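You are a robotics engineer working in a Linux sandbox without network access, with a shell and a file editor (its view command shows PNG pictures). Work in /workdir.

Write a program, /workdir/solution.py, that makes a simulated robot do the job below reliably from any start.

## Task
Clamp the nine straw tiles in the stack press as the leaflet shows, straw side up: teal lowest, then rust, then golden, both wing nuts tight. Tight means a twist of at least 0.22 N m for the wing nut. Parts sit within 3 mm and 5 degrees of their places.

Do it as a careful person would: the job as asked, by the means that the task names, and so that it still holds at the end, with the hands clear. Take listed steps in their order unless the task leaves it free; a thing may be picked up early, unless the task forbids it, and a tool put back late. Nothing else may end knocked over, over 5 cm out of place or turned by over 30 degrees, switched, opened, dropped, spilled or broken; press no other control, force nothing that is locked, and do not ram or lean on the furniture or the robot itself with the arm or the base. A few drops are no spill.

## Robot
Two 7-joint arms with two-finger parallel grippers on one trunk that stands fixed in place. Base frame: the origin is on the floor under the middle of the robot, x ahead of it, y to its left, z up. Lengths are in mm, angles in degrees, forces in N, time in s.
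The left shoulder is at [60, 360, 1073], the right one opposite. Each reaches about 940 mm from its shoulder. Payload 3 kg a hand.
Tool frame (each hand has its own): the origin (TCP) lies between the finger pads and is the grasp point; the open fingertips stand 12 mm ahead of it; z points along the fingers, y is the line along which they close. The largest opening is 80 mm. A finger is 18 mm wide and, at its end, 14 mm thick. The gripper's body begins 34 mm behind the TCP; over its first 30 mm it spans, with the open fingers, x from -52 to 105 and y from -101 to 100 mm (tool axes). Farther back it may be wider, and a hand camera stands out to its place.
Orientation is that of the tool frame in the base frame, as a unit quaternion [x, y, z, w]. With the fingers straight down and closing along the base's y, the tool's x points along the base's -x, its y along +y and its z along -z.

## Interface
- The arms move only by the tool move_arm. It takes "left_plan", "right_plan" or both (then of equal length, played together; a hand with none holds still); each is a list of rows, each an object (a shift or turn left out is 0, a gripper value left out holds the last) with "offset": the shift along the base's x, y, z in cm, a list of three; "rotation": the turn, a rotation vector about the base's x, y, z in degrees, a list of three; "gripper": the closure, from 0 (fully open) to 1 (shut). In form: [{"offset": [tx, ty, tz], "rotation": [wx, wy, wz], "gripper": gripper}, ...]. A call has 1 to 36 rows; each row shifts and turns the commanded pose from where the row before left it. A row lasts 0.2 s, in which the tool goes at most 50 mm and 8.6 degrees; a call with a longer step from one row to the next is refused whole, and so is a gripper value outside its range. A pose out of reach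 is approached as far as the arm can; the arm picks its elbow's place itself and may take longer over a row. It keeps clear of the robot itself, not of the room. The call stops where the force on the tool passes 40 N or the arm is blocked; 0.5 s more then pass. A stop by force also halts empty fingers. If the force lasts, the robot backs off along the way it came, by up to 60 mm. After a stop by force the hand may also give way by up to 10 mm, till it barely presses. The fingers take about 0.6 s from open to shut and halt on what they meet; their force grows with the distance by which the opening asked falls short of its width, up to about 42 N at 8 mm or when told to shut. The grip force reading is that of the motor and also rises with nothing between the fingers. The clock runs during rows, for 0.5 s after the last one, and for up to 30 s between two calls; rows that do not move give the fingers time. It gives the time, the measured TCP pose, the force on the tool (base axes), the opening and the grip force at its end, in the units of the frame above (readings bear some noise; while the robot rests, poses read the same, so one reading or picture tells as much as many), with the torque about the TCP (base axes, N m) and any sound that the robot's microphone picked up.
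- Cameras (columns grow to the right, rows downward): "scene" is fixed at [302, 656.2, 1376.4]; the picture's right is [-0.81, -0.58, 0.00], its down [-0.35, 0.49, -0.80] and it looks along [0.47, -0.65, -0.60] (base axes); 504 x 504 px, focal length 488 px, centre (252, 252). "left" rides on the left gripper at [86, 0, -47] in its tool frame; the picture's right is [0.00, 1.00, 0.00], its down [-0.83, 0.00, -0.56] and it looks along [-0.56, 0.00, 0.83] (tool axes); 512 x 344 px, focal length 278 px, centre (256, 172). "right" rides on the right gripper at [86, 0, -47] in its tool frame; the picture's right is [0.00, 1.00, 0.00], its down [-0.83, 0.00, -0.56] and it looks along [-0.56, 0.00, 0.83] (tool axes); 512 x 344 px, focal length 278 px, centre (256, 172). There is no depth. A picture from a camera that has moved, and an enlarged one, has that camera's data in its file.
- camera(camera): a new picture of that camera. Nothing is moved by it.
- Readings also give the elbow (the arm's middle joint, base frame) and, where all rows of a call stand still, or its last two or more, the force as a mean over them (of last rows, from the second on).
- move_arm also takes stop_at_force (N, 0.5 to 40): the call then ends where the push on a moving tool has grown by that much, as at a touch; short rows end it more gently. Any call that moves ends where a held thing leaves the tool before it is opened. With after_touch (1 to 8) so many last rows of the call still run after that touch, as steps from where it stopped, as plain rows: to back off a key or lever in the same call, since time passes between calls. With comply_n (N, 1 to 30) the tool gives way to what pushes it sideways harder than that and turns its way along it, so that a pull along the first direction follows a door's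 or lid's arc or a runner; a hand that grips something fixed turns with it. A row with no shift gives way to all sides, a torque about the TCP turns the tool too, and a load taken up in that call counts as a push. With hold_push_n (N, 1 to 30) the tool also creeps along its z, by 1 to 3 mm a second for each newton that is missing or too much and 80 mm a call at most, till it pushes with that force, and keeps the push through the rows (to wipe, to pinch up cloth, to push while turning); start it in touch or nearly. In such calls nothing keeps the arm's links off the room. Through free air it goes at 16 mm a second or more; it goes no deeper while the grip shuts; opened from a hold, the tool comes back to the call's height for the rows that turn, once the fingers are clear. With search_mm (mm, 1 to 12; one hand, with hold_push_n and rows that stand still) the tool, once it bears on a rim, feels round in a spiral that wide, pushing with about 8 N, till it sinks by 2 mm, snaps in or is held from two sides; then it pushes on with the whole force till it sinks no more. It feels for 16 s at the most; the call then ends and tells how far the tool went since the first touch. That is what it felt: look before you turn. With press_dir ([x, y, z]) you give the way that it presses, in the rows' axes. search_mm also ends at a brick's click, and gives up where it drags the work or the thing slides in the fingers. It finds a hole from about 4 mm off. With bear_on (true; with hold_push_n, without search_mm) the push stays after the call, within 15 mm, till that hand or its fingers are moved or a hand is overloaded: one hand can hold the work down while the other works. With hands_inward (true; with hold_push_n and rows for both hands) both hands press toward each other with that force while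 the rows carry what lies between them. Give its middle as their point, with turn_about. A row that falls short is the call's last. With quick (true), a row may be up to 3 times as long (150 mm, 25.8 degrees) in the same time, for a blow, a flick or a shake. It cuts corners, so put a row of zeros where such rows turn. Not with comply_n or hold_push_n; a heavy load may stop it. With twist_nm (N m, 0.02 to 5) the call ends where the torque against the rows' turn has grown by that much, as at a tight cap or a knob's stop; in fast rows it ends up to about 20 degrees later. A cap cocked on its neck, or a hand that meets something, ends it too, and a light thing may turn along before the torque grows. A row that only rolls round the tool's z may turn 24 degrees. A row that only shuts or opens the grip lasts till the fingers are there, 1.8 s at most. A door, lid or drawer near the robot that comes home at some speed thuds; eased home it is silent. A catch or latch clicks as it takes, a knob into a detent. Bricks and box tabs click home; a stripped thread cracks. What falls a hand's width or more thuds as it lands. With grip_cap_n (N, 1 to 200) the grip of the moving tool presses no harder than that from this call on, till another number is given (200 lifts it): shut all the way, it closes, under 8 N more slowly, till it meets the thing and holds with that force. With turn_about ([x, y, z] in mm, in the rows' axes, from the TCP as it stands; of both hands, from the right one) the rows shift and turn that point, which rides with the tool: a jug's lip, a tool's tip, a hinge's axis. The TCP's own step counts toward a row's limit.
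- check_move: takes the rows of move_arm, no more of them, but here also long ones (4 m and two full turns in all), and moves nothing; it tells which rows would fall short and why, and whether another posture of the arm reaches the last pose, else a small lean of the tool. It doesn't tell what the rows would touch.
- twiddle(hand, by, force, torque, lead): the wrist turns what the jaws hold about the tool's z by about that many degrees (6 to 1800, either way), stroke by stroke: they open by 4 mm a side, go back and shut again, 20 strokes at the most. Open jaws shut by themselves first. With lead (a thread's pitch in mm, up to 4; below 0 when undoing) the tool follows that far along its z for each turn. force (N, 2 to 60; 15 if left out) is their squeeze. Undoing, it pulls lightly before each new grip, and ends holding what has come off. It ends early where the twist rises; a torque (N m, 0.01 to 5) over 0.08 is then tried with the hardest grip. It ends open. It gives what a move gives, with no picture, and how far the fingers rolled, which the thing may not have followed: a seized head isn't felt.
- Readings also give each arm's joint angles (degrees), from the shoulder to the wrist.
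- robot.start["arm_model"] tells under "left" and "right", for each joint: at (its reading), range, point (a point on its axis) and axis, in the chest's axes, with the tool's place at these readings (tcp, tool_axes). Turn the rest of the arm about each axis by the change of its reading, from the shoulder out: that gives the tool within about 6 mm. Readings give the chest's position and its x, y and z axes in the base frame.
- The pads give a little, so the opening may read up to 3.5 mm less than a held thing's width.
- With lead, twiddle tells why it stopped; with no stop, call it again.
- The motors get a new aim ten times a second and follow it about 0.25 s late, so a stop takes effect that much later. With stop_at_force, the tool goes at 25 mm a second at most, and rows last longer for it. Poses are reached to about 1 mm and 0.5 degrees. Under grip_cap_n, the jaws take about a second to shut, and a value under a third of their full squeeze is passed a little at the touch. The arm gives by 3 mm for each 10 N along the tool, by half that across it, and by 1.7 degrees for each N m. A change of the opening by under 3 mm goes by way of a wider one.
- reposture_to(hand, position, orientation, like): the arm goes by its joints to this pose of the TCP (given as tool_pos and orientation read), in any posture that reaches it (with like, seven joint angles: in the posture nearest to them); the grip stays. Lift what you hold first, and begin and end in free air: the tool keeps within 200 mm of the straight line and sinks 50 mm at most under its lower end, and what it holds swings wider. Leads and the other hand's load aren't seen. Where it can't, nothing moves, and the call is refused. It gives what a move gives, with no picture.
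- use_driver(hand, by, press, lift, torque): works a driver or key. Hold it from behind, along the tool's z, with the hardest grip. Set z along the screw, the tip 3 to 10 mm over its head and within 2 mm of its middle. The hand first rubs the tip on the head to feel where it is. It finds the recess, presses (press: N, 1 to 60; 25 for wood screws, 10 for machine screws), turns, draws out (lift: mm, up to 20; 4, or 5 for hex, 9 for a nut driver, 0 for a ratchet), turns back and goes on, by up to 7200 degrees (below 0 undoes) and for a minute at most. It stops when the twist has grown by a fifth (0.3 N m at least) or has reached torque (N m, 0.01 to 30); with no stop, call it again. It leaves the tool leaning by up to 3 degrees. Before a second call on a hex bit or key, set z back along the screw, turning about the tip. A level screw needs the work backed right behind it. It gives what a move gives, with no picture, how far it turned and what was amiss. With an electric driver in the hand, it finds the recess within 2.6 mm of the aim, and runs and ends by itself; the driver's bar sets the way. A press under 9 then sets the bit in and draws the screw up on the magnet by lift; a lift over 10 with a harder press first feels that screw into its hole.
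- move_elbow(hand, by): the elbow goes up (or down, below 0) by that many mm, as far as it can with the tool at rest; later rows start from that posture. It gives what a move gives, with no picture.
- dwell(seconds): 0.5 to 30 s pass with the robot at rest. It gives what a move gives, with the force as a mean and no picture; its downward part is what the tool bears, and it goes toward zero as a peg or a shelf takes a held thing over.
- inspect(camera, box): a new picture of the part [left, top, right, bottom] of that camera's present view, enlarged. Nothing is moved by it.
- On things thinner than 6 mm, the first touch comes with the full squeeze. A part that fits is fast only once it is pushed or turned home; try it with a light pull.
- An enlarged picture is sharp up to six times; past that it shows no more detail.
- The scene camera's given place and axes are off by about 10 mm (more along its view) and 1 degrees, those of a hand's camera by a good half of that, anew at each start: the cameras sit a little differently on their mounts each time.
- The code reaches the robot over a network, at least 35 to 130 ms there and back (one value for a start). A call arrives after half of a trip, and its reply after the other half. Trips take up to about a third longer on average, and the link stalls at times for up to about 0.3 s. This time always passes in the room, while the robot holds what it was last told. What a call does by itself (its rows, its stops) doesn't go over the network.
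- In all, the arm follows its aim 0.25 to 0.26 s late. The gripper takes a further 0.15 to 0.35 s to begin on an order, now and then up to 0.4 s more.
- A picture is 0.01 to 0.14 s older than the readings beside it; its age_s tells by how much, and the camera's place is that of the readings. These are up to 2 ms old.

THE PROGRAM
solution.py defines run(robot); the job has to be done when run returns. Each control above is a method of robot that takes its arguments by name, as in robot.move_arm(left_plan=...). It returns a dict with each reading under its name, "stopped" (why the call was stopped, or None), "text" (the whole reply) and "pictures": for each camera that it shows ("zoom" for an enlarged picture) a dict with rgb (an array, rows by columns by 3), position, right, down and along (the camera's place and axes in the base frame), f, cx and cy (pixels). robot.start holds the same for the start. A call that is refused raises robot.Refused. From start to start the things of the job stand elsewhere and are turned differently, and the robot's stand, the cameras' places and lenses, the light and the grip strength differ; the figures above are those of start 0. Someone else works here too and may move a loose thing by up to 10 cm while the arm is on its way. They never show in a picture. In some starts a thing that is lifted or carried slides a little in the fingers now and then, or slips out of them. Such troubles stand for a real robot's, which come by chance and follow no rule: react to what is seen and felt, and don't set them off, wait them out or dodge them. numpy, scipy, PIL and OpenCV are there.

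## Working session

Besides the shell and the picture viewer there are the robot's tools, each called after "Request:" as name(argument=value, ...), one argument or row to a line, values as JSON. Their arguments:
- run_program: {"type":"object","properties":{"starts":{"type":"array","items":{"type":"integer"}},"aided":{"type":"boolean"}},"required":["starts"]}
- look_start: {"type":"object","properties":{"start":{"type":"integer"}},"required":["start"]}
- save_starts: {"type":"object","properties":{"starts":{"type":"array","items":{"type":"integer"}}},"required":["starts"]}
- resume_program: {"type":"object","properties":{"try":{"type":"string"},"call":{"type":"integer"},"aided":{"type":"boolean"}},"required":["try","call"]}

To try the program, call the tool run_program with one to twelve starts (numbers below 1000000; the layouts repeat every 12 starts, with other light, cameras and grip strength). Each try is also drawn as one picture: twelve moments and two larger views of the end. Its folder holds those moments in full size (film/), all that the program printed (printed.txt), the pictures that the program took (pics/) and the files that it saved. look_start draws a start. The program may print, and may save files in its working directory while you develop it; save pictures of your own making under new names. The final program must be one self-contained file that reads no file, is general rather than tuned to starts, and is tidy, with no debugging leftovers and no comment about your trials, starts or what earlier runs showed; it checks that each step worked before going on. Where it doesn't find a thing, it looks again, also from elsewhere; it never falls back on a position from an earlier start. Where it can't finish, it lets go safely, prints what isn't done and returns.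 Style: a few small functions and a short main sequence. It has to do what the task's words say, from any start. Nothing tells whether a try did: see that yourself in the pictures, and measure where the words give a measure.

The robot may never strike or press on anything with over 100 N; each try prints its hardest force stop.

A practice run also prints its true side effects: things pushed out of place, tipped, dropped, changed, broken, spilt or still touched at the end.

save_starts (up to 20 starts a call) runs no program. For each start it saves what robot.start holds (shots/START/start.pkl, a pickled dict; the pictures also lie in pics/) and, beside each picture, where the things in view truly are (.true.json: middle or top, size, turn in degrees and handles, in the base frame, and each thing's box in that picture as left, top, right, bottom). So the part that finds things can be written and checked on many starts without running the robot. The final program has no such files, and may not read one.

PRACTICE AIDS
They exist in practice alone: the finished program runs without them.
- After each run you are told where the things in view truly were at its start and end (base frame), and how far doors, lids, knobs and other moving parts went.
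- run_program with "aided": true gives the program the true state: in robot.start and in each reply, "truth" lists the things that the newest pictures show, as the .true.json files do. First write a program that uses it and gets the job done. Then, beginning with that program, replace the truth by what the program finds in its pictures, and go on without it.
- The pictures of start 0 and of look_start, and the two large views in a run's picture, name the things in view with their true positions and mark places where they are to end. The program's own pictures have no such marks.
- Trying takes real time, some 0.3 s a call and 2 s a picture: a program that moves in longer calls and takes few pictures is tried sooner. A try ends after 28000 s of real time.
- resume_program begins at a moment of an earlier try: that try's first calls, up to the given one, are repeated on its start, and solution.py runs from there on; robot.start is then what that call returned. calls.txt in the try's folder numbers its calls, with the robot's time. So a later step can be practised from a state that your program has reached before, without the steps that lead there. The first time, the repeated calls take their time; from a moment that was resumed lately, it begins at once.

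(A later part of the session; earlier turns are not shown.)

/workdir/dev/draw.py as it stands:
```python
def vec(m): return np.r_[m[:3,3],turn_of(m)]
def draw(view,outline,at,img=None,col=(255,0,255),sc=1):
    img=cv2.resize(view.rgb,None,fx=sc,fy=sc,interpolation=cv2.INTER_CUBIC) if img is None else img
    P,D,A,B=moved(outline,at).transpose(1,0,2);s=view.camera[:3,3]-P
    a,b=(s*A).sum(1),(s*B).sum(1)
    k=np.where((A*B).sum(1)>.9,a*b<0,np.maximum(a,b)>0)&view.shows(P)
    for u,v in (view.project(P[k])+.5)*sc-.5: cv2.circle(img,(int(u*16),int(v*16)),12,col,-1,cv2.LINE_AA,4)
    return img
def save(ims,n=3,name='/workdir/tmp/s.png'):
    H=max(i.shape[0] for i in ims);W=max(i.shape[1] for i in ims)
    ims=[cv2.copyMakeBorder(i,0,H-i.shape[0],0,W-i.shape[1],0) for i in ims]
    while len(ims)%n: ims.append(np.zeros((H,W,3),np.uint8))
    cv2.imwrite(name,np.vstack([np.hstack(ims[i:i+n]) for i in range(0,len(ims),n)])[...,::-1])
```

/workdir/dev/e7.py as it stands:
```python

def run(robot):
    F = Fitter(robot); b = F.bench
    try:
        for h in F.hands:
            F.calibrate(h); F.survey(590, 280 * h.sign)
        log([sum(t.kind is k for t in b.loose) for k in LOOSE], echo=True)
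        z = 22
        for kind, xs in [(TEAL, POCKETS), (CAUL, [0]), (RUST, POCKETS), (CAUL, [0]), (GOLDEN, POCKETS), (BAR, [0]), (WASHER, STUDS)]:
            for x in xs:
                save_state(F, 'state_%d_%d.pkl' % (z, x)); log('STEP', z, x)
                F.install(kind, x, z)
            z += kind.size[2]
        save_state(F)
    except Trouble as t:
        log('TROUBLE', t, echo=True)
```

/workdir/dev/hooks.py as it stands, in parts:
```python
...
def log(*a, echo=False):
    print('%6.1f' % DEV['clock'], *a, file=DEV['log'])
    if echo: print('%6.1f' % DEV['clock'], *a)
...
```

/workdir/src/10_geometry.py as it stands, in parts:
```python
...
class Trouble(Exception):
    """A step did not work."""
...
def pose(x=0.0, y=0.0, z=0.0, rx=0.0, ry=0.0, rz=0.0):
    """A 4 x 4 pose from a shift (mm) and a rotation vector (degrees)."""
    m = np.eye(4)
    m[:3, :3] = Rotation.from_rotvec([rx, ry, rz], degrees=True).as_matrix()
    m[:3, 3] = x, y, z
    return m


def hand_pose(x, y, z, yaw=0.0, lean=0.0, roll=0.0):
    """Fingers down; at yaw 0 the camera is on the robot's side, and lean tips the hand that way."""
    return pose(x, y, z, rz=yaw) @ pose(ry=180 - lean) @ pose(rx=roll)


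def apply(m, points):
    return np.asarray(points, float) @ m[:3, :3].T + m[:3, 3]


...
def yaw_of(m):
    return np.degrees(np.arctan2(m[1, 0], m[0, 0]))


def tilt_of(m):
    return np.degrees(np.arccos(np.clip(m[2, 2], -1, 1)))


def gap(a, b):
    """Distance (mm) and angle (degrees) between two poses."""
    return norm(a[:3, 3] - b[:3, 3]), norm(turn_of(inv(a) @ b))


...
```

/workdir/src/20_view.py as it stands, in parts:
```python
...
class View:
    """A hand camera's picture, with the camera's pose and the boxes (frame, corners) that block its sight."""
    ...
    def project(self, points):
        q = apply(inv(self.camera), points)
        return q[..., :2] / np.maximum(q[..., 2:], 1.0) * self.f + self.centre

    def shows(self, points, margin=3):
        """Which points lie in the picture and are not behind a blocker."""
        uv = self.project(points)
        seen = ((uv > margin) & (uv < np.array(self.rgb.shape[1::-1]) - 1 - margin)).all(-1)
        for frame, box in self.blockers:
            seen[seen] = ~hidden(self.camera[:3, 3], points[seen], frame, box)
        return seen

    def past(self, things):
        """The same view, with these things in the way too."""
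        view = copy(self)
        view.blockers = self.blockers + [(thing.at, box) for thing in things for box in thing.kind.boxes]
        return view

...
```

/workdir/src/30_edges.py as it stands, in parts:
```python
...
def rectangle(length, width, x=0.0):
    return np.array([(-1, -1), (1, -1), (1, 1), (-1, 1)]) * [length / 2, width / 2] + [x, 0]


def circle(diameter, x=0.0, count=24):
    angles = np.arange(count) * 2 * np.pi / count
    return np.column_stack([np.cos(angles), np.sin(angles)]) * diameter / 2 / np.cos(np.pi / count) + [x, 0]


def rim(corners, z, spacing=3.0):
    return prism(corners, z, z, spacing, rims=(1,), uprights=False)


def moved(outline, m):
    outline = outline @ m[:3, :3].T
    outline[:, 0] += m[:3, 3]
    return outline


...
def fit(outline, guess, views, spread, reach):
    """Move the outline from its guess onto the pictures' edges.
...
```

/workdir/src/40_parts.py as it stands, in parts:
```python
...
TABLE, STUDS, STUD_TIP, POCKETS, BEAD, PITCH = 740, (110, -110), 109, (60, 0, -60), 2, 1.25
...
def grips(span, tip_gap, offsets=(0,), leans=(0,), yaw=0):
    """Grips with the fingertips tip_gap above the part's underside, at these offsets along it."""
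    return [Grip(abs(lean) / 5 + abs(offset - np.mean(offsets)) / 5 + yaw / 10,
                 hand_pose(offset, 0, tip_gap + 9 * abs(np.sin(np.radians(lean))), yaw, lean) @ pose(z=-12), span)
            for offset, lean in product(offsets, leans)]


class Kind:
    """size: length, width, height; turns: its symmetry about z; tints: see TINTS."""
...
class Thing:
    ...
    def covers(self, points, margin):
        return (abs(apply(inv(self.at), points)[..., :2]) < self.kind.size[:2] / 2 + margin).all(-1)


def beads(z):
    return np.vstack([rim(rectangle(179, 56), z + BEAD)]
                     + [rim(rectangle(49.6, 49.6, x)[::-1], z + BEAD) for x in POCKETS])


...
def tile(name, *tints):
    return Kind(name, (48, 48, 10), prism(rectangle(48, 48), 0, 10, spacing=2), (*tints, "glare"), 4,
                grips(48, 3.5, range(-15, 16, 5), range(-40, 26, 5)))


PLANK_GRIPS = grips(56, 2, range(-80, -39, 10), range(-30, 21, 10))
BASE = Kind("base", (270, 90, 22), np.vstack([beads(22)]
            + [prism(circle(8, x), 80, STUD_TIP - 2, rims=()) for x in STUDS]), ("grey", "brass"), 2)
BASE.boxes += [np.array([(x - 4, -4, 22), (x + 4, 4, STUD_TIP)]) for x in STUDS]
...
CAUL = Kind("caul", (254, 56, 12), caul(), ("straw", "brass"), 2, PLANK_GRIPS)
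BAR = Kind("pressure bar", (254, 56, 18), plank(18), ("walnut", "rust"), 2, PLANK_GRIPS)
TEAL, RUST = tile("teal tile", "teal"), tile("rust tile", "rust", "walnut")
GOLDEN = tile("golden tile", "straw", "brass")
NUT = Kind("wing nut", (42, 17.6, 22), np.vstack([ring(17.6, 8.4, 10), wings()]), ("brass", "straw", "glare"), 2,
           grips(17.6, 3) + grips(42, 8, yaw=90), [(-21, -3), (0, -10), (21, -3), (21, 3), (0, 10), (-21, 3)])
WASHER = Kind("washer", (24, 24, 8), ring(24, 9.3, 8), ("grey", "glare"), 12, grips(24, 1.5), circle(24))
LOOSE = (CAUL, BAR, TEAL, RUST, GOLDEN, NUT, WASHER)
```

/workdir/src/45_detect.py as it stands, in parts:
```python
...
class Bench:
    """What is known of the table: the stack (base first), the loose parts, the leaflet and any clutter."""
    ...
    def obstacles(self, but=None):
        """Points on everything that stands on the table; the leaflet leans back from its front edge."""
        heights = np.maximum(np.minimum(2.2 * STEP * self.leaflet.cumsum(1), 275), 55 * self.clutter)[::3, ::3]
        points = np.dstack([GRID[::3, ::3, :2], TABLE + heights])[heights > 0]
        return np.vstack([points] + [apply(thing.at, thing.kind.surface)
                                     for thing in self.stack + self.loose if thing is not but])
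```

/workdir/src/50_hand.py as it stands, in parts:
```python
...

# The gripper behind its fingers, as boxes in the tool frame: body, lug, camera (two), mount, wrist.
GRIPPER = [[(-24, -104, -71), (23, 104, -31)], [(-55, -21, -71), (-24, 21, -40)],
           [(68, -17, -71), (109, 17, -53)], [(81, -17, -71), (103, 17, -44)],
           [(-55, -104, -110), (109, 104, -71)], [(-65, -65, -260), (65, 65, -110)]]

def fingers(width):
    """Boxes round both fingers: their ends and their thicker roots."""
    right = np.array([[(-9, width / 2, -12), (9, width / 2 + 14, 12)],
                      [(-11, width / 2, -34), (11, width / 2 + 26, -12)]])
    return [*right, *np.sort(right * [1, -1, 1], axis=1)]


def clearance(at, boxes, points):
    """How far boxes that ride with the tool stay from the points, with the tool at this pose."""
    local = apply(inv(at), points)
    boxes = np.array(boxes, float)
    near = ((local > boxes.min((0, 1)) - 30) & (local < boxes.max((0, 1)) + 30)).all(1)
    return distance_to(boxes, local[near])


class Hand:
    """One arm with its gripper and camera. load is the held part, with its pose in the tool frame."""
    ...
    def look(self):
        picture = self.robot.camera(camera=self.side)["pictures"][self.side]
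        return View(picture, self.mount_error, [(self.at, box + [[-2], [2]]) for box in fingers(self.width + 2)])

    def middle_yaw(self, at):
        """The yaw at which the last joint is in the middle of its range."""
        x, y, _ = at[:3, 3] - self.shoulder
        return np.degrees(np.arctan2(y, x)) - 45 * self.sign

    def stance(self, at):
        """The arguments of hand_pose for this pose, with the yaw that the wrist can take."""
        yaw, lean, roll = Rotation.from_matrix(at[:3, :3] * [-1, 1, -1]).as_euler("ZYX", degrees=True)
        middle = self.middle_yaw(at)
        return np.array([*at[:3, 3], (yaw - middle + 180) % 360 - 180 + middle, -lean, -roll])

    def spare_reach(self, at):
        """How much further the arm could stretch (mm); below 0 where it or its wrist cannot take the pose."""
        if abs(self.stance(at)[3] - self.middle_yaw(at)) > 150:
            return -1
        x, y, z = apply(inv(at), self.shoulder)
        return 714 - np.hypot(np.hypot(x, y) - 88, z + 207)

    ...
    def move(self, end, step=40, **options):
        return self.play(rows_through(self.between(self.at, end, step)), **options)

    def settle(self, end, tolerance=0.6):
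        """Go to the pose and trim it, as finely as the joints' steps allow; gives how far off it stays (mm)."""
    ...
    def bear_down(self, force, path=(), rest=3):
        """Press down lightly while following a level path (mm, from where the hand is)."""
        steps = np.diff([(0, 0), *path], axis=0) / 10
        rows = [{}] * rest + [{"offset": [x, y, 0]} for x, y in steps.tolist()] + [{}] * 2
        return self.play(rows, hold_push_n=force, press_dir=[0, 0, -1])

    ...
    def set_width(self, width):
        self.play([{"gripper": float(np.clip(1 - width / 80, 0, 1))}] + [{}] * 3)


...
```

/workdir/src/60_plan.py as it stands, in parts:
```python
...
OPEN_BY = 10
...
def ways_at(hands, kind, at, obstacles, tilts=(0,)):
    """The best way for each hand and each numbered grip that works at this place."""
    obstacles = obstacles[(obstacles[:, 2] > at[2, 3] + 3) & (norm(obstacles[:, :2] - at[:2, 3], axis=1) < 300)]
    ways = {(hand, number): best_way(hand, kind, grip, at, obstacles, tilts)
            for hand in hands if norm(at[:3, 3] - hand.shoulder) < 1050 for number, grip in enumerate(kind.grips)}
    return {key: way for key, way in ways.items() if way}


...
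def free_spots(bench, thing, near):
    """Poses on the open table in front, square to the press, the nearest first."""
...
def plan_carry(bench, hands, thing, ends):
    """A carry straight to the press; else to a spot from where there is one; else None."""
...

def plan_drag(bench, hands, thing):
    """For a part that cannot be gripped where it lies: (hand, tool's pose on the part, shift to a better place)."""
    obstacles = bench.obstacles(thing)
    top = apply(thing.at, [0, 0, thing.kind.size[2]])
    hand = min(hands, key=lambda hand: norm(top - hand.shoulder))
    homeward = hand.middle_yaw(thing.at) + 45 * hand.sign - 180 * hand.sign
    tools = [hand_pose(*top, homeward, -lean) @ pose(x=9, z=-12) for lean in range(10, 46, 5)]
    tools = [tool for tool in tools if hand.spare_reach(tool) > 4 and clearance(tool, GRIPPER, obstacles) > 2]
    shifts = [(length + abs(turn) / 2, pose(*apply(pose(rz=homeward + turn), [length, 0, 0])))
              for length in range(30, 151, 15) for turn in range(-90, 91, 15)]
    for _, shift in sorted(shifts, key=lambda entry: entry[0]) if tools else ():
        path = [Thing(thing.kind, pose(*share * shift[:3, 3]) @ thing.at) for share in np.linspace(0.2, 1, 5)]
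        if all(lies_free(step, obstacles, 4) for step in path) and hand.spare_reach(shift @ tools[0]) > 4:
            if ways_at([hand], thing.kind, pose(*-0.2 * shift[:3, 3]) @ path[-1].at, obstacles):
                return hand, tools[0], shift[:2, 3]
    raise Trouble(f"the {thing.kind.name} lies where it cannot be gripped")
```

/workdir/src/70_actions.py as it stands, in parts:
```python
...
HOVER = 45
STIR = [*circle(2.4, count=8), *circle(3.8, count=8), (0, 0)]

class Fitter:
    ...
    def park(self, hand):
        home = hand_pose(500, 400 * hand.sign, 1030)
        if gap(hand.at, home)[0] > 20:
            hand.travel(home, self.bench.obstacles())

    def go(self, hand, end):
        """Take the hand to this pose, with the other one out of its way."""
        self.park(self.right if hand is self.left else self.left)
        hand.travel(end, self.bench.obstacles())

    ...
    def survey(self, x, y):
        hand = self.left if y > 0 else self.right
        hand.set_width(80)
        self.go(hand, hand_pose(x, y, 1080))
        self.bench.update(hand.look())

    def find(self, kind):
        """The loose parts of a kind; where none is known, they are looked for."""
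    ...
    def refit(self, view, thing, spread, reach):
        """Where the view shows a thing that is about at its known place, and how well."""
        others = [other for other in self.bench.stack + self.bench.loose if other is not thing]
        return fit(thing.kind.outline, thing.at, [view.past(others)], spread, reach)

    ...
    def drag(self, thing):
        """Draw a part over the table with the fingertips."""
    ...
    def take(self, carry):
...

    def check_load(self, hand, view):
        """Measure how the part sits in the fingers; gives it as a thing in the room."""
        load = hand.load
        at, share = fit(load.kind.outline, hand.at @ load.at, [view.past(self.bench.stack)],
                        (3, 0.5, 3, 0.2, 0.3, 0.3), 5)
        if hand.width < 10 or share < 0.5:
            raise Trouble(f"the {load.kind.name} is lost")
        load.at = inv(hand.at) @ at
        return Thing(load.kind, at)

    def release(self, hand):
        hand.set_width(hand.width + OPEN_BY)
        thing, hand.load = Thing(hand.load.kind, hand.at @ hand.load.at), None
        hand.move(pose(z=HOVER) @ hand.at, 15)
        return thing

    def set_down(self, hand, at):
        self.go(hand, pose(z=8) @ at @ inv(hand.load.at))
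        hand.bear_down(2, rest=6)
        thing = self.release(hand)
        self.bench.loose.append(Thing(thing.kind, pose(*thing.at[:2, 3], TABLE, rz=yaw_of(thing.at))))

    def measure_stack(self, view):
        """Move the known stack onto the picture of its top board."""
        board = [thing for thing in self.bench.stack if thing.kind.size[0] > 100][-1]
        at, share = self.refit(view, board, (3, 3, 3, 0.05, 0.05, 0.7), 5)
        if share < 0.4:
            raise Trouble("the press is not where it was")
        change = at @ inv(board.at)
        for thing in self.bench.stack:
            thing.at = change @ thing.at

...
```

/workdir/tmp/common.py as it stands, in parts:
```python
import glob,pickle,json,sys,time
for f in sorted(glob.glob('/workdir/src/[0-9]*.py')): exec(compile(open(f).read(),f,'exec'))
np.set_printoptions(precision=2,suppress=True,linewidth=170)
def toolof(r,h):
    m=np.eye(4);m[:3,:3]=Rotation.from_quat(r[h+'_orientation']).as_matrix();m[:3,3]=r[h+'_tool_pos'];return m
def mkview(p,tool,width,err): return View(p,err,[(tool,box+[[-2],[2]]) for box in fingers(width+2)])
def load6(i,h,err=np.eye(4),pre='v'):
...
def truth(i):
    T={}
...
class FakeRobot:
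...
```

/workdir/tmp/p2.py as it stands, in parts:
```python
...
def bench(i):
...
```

View /workdir/tmp/s.png

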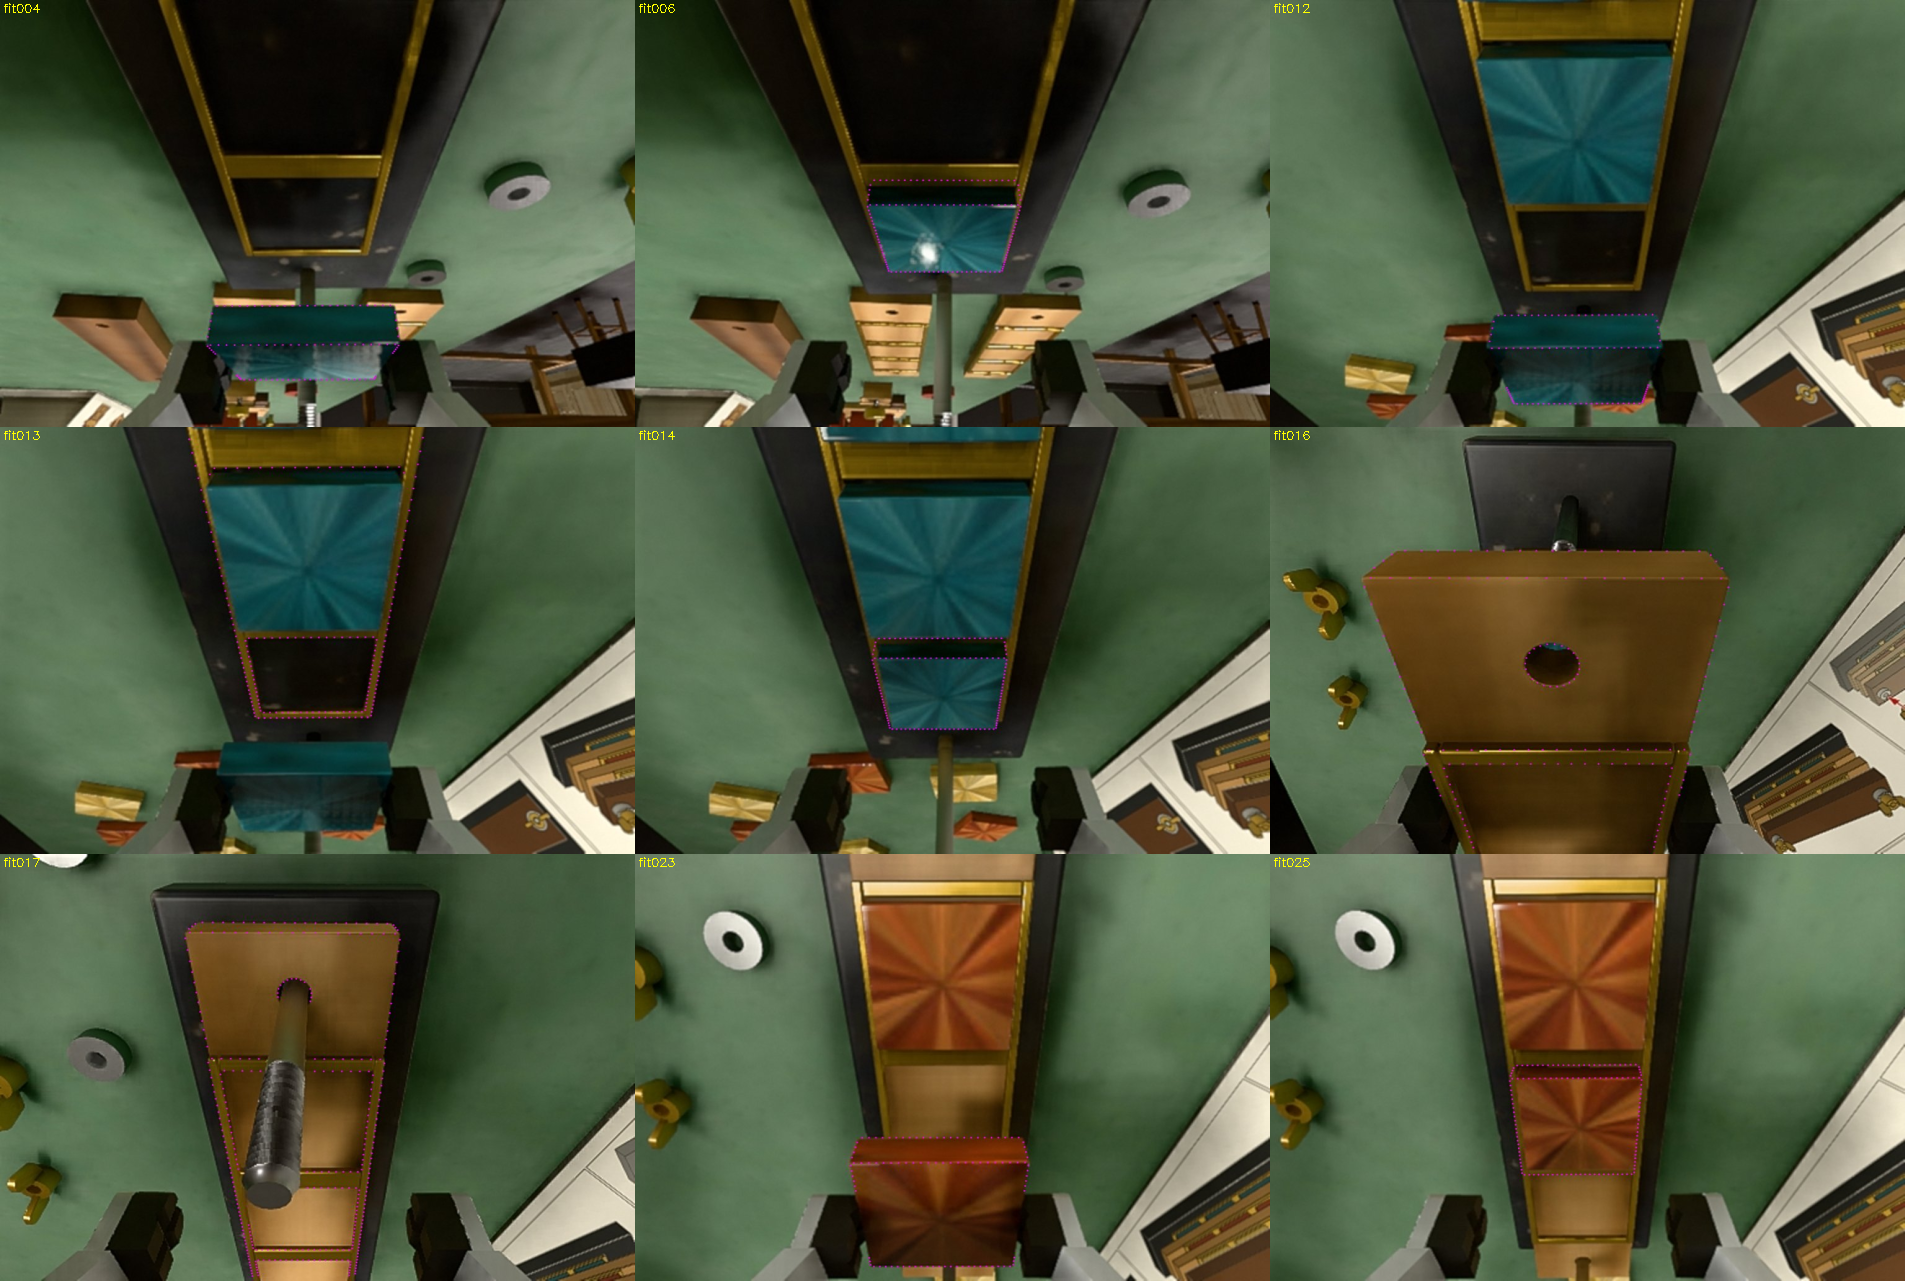

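```bash
cd /workdir; python3 - <<'EOF'
s=open('src/30_edges.py').read()
s=s.replace('''def moved(''','''def rounded_block(length, width, height, radius):
    """The level edges of a block, rounded off in facets of 20 degrees."""
    rings = []
    for angle in np.radians(range(-70, 71, 20)):
        inset = 2 * radius * (1 - np.cos(angle))
        ring = rim(rectangle(length - inset, width - inset),
                   (height - radius if angle > 0 else radius) + radius * np.sin(angle))
        ring[:, 3], ring[:, 2] = (ring[:, 2] * np.cos(a) + [0, 0, np.sin(a)] for a in angle + np.radians([-10, 10]))
        rings.append(ring)
    return np.vstack(rings)


def moved(''')
open('src/30_edges.py','w').write(s)
EOF
cat >> tmp/common.py <<'EOF'
def loadfit(f):
    o,g,vs,sp,re,at,sh,who=pickle.load(open(f,'rb'));views=[]
    for rgb,ff,c,cam,bl in vs:
        v=View.__new__(View);v.rgb,v.f,v.centre,v.camera,v.blockers=rgb,ff,c,cam,bl;v.shades=np.log(rgb.astype(np.float32)+40);views.append(v)
    return o,g,views,sp,re,at,sh,who
def load_bench(f):
    K={k.name:k for k in (BASE,)+LOOSE};T=lambda ts:[Thing(K[n],a) for n,a in ts];b=Bench()
    s,l,b.clutter,b.leaflet,hs=pickle.load(open(f,'rb'));b.stack,b.loose=T(s),T(l);return b
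EOF
cat > tmp/r1.py <<'EOF'
exec(open('/workdir/tmp/common.py').read())
F=[loadfit(f) for f in sorted(glob.glob('runs/010_start*/fit*.pkl'))]
F=[f for f in F if len(f[0])==len(BASE.outline)]
print(len(F))
for r in (1,2,3):
    D=[]
    for o,g,vs,sp,re,at,sh,who in F:
        a,s=fit(rounded_block(270,90,22,r),at,vs,(3,3,3,.05,.05,.5),4)
        d=vec(inv(at)@a);cam=apply(inv(at),vs[0].camera[:3,3]);d[0]*=np.sign((inv(at)@vs[0].camera)[0,2]);D.append(np.r_[d[[0,1,2,5]],s,len(vs)])
    D=np.array(D)
    for n in (1,6): print(r,n,'mean',D[D[:,5]==n].mean(0),'sd',D[D[:,5]==n].std(0))
b=load_bench('runs/010_start7/state_22_-60.pkl');r=FakeRobot(7);hands=[Hand(r,'left'),Hand(r,'right')]
t=[t for t in b.loose if t.kind is TEAL][0];h=hands[1];ob=b.obstacles(t)
top=apply(t.at,[0,0,10])
for lean in range(20,46,5):
    tool=hand_pose(*top,180,-lean)@pose(x=9,z=-12);print(lean,round(h.spare_reach(tool),1),round(clearance(tool,GRIPPER,ob),1),apply(tool,[-9,0,12])-top)
EOF
python3 tmp/r1.py
```

```text
14
1 1 mean [ 0.91  0.28 -1.9  -0.07  0.98  1.  ] sd [1.21 0.06 0.29 0.11 0.01 0.  ]
1 6 mean [-0.06 -0.26 -1.15 -0.08  0.78  6.  ] sd [0.15 0.13 0.18 0.08 0.03 0.  ]
2 1 mean [ 0.54  0.28 -1.12 -0.08  0.99  1.  ] sd [0.8  0.06 0.28 0.1  0.01 0.  ]
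2 6 mean [-0.07 -0.28 -0.51 -0.07  0.8   6.  ] sd [0.11 0.11 0.18 0.08 0.02 0.  ]
3 1 mean [ 0.17  0.29 -0.32 -0.08  0.98  1.  ] sd [0.47 0.06 0.29 0.1  0.01 0.  ]
3 6 mean [-0.07 -0.32  0.12 -0.07  0.9   6.  ] sd [0.08 0.1  0.19 0.08 0.03 0.  ]
20 -15.5 0.0 [0. 0. 0.]
25 -3.7 0.0 [0. 0. 0.]
30 6.2 0.0 [0. 0. 0.]
35 14.1 0.0 [0. 0. 0.]
40 19.8 0.0 [0. 0. 0.]
45 23.1 0.0 [0. 0. 0.]
```

View /workdir/runs/010_start0/film.png

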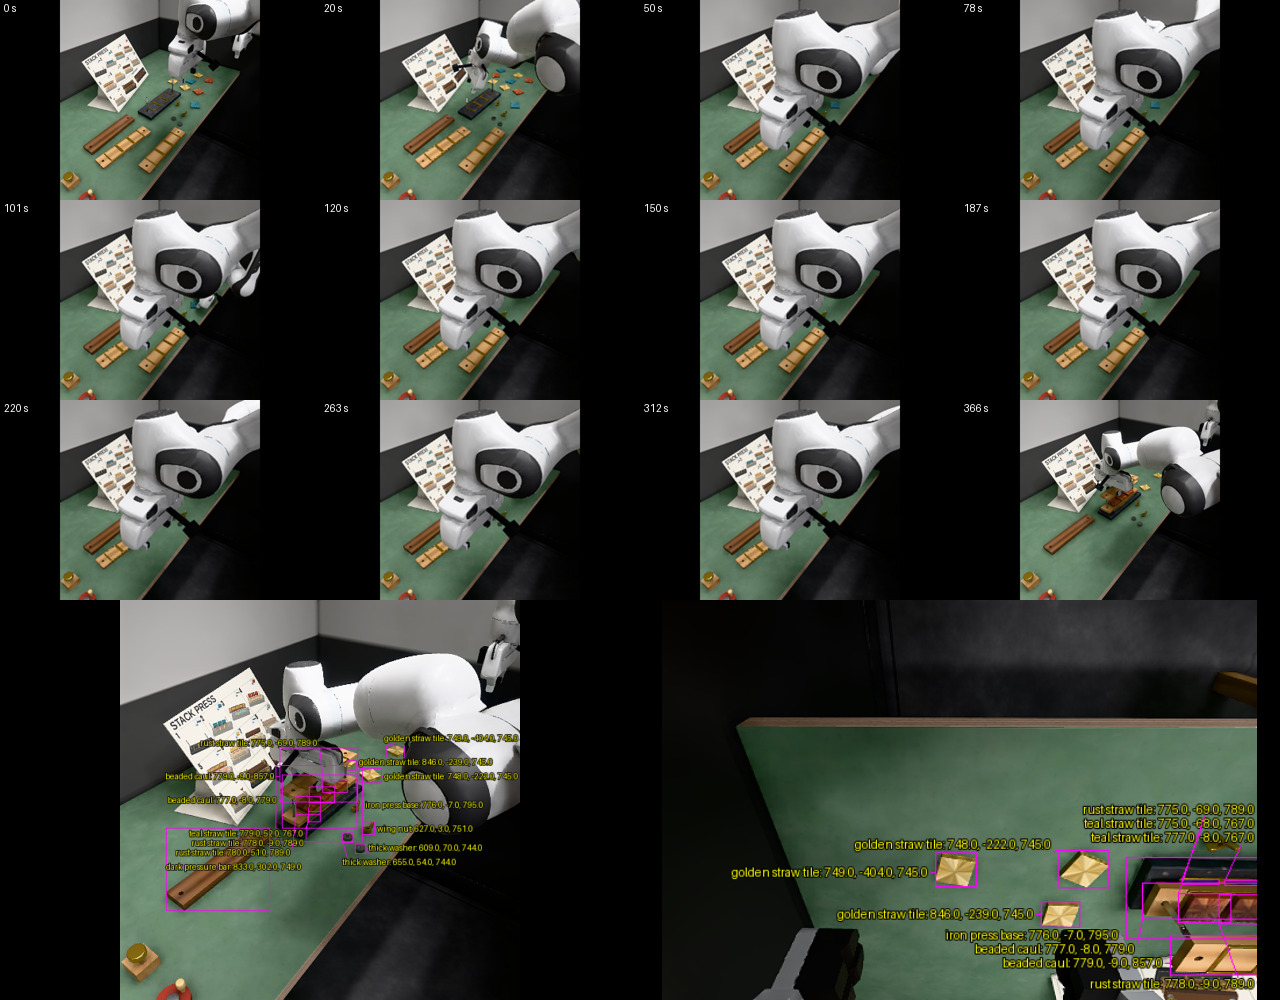

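```bash
cd /workdir; python3 - <<'EOF'
s=open('src/50_hand.py').read()
a=s.index('# The gripper behind');b=s.index('def fingers')
s=s[:a]+'''# The gripper behind its fingers, as boxes in the tool frame: body (two), lug, camera (two), its mount, wrist.
GRIPPER = [[(-24, -104, -50), (23, 104, -31)], [(-33, -104, -110), (33, 104, -50)],
           [(-55, -21, -110), (-24, 21, -40)], [(68, -17, -71), (109, 17, -53)], [(81, -17, -71), (103, 17, -44)],
           [(23, -25, -110), (109, 25, -71)], [(-60, -60, -260), (60, 60, -100)]]


'''+s[b:]
open('src/50_hand.py','w').write(s)
s=open('src/40_parts.py').read()
s=s.replace('''np.vstack([beads(22)]
''','''np.vstack([beads(22), rounded_block(270, 90, 22, 3)]
''')
s=s.replace('''BAR = Kind(''','''for board in (BASE, CAUL):
    board.boxes.append(np.array([(-90, -28, 0), (90, 28, board.size[2] + BEAD)]))
BAR = Kind(''')
s=s.replace("range(-40, 26, 5)","range(-35, 26, 5)")
s=s.replace('''LOOSE = (CAUL, BAR, TEAL, RUST, GOLDEN, NUT, WASHER)''','''PLANKS, TILES = (CAUL, BAR), (TEAL, RUST, GOLDEN)
LOOSE = (*PLANKS, *TILES, NUT, WASHER)''')
open('src/40_parts.py','w').write(s)
s=open('src/60_plan.py').read()
a=s.index('def plan_drag')
s=s[:a]+'''def plan_drag(bench, hands, thing):
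    """For a part that cannot be gripped where it lies: (hand, tool's pose on the part, shift to a better place)."""
    obstacles = bench.obstacles(thing)
    top = apply(thing.at, [0, 0, thing.kind.size[2]])
    hand = min(hands, key=lambda hand: norm(top - hand.shoulder))
    homeward = hand.middle_yaw(thing.at) - 135 * hand.sign
    tools = [hand_pose(*top, homeward, -lean) @ pose(x=-9, z=-12) for lean in range(10, 46, 5)]
    tools = [tool for tool in tools if hand.spare_reach(tool) > 3 and clearance(tool, GRIPPER, obstacles) > 2]
    drags = []
    for length, turn in product(range(20, 151, 10), range(-90, 91, 15)):
        shift = apply(pose(rz=homeward + turn), [length, 0, 0])
        met = np.any([Thing(thing.kind, pose(*part) @ thing.at).covers(obstacles, 3)
                      for part in np.linspace(0.2 * shift, shift, 5)], 0)
        if tools and hand.spare_reach(pose(*shift) @ tools[0]) > 3 and not (obstacles[met, 2] > TABLE + 15).any():
            drags.append((length + abs(turn) / 3 + 200 * met.any(), *shift))
    for _, *shift in sorted(drags)[:80]:
        if ways_at([hand], thing.kind, pose(*0.8 * np.array(shift)) @ thing.at, obstacles):
            return hand, tools[0], shift[:2]
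    raise Trouble(f"the {thing.kind.name} lies where it cannot be gripped")
'''
open('src/60_plan.py','w').write(s)
s=open('src/70_actions.py').read()
s=s.replace('hand_pose(500, 400 * hand.sign, 1030)','hand_pose(400, 360 * hand.sign, 960)')
a=s.index('    def check_load');b=s.index('    def release')
s=s[:a]+'''    def check_load(self, hand, view):
        """See whether the part has slid in the fingers; gives it as a thing in the room."""
        load = hand.load
        expected = hand.at @ load.at
        at, share = fit(load.kind.outline, expected, [view.past(self.bench.stack)], (6, 0.5, 5, 0.3, 5, 0.5), 8)
        if hand.width < 10 or share < 0.5:
            raise Trouble(f"the {load.kind.name} is lost")
        points = load.kind.outline[:, 0]
        points = points[view.shows(apply(at, points))]
        slide = norm(view.project(apply(at, points)) - view.project(apply(expected, points)), axis=1).mean()
        log('slide', round(slide, 1), vec(inv(expected) @ at), echo=slide > 4)
        if slide > 4 or load.kind in PLANKS:
            load.at = inv(hand.at) @ at
        return Thing(load.kind, hand.at @ load.at)

'''+s[b:]
a=s.index('    def measure_stack')
s=s[:a]+'''    def measure(self, view, board):
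        """Move a board of the stack, with all that lies on it, to where the view shows it."""
        at, share = self.refit(view, board, (3, 3, 3, 0.05, 0.05, 0.5), 5)
        if share < 0.4:
            raise Trouble("the press is not where it was")
        change = at @ inv(board.at)
        for thing in self.bench.stack[self.bench.stack.index(board):]:
            thing.at = change @ thing.at

    def lower(self, hand, tool):
        """Bring the held part down into its place; tells whether it went all the way."""
        kind = hand.load.kind
        if kind in TILES:
            hand.bear_down(4, STIR)
            if hand.at[2, 3] > tool[2, 3] + 1.2:
                hand.bear_down(4, 1.6 * STIR)
        else:
            hand.move(pose(z=-2) @ tool, 2.5, stop_at_force=6)
        log('short', kind.name, round(hand.at[2, 3] - tool[2, 3], 1), hand.force, echo=abs(hand.at[2, 3] - tool[2, 3]) > 1.5)
        return hand.at[2, 3] < tool[2, 3] + 2.5

    def put(self, hand, board, place, entry):
        """Set the held part at a place (in the board's frame), aiming at it from the entry height."""
        for _ in range(3):
            self.go(hand, pose(z=max(HOVER, entry + 10)) @ board.at @ place @ inv(hand.load.at))
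            view = hand.look()
            held = self.check_load(hand, view)
            if held.kind not in PLANKS:
                self.measure(view.past([held]), board)
            tool = board.at @ place @ inv(hand.load.at)
            hand.settle(pose(z=entry) @ tool)
            if self.lower(hand, tool):
                return
        raise Trouble(f"the {hand.load.kind.name} does not go down")

    def fetch(self, kind, goal):
        """Work towards a part of this kind; gives the carry to the goal as soon as there is a direct one."""
        tilts = (0, -3, 3, -6, 6) if kind in TILES else (0,)
        ends = ways_at(self.hands, kind, goal, self.bench.obstacles(), tilts)
        costs = {key: way.cost + kind.grips[key[1]].cost for key, way in ends.items()}
        ends = {key: way for key, way in ends.items() if costs[key] < min(costs.values()) + 10}
        for _ in range(4):
            things = self.find(kind)
            carries = filter(None, (plan_carry(self.bench, self.hands, thing, ends) for thing in things))
            carry = min(carries, key=lambda carry: carry.cost, default=None)
            if carry is None:
                log('drag', kind.name, things[0].at[:2, 3], echo=True)
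                self.drag(things[0])
            elif carry.cost > 100:
                log('relay', kind.name, carry.hand.stance(carry.start @ carry.grip.tool), carry.end[:2, 3], echo=True)
                self.take(carry)
                self.set_down(carry.hand, carry.end)
            else:
                log('carry', kind.name, carry.hand.side, round(carry.cost), carry.hand.stance(carry.start @ carry.grip.tool), carry.hand.stance(carry.end @ carry.grip.tool))
                return carry
        raise Trouble(f"no {kind.name} could be brought within reach")

    def add(self, kind, x, z):
        """Put one part on the stack, x along the press and z above the table."""
        base = self.bench.stack[0]
        boards = [thing for thing in self.bench.stack if thing.kind in (BASE, CAUL)]
        board = boards[-1] if kind in TILES else base
        carry = self.fetch(kind, base.at @ pose(x, 0, z))
        hand, entry = carry.hand, BEAD + 3 if kind in TILES else STUD_TIP + 4 - z
        place = pose(z=base.at[2, 3] - board.at[2, 3]) @ inv(base.at) @ carry.end
        place[2, 3] += board.kind.size[2] - (z + base.at[2, 3] - board.at[2, 3]) if kind in TILES else 0
        if kind in PLANKS:
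            self.go(hand, pose(z=entry + 10) @ carry.end @ carry.grip.tool)
            self.measure(hand.look(), base)
        self.take(carry)
        self.put(hand, board, place, entry)
        self.release(hand)
        thing = Thing(kind, board.at @ pose(*place[:2, 3], board.kind.size[2] if kind in TILES else z, rz=yaw_of(place)))
        at, share = self.refit(hand.look(), thing, (3, 3, 0.2 if kind in TILES else 3, 1, 1, 4), 5)
        log('placed', kind.name, vec(inv(thing.at) @ at), round(share, 2), echo=gap(thing.at, at)[0] > 1.8 or tilt_of(at) > 1.3 or share < .7)
        self.bench.stack.append(thing)

    def recover(self):
        """After trouble: free the hands and look at the table anew."""
        for hand in self.hands:
            if hand.at[0, 3] > 500:
                if hand.load and hand.width > 10:
                    self.set_down(hand, next(free_spots(self.bench, hand.load, hand.at[:3, 3])))
                hand.load = None
                hand.set_width(max(hand.width, 30) + OPEN_BY)
                hand.move(pose(z=HOVER) @ hand.at)
                self.survey(590, np.clip(hand.at[1, 3], -280, 280))

    def install(self, kind, x, z):
        for _ in range(5):
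            try:
                return self.add(kind, x, z)
            except Trouble as trouble:
                log('TROUBLE', trouble, [h.at[:3, 3] for h in self.hands if h.at[0, 3] > 500], echo=True)
                self.recover()
        raise Trouble(f"the {kind.name} is not in its place")
'''
s=s.replace("STIR = [*circle(2.4, count=8), *circle(3.8, count=8), (0, 0)]","STIR = np.array([*circle(2.4, count=8), *circle(3.8, count=8), (0, 0)])")
open('src/70_actions.py','w').write(s)
s=open('dev/e7.py').read()
s=s.replace("        log([sum(t.kind is k for t in b.loose) for k in LOOSE], echo=True)","        c = [sum(t.kind is k for t in b.loose) for k in LOOSE]; log(c, echo=c != [2, 1, 3, 3, 3, 2, 2])").replace("log('TROUBLE', t,","log('GAVE UP', t,")
open('dev/e7.py','w').write(s)
EOF
cat > tmp/r1.py <<'EOF'
exec(open('/workdir/tmp/common.py').read())
b=load_bench('runs/010_start7/state_22_-60.pkl');r=FakeRobot(7);hands=[Hand(r,'left'),Hand(r,'right')]
for k in (TEAL,BAR):
    if k is BAR: b.loose=[t for t in b.loose if t.kind is not CAUL]
    t=[t for t in b.loose if t.kind is k][0];t0=time.time()
    h,tool,sh=plan_drag(b,hands,t);print(h.side,h.stance(tool),sh,time.time()-t0, apply(tool,[[9,0,12],[-9,0,12]]))
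EOF
python3 tmp/r1.py; dev/build.sh dev/hooks.py dev/e7.py
```

```text
955 solution.pyTraceback (most recent call last):
  File "/workdir/tmp/r1.py", line 6, in <module>
    h,tool,sh=plan_drag(b,hands,t);print(h.side,h.stance(tool),sh,time.time()-t0, apply(tool,[[9,0,12],[-9,0,12]]))
              ~~~~~~~~~^^^^^^^^^^^
  File "/workdir/src/60_plan.py", line 86, in plan_drag
    raise Trouble(f"the {thing.kind.name} lies where it cannot be gripped")
Trouble: the teal tile lies where it cannot be gripped
```

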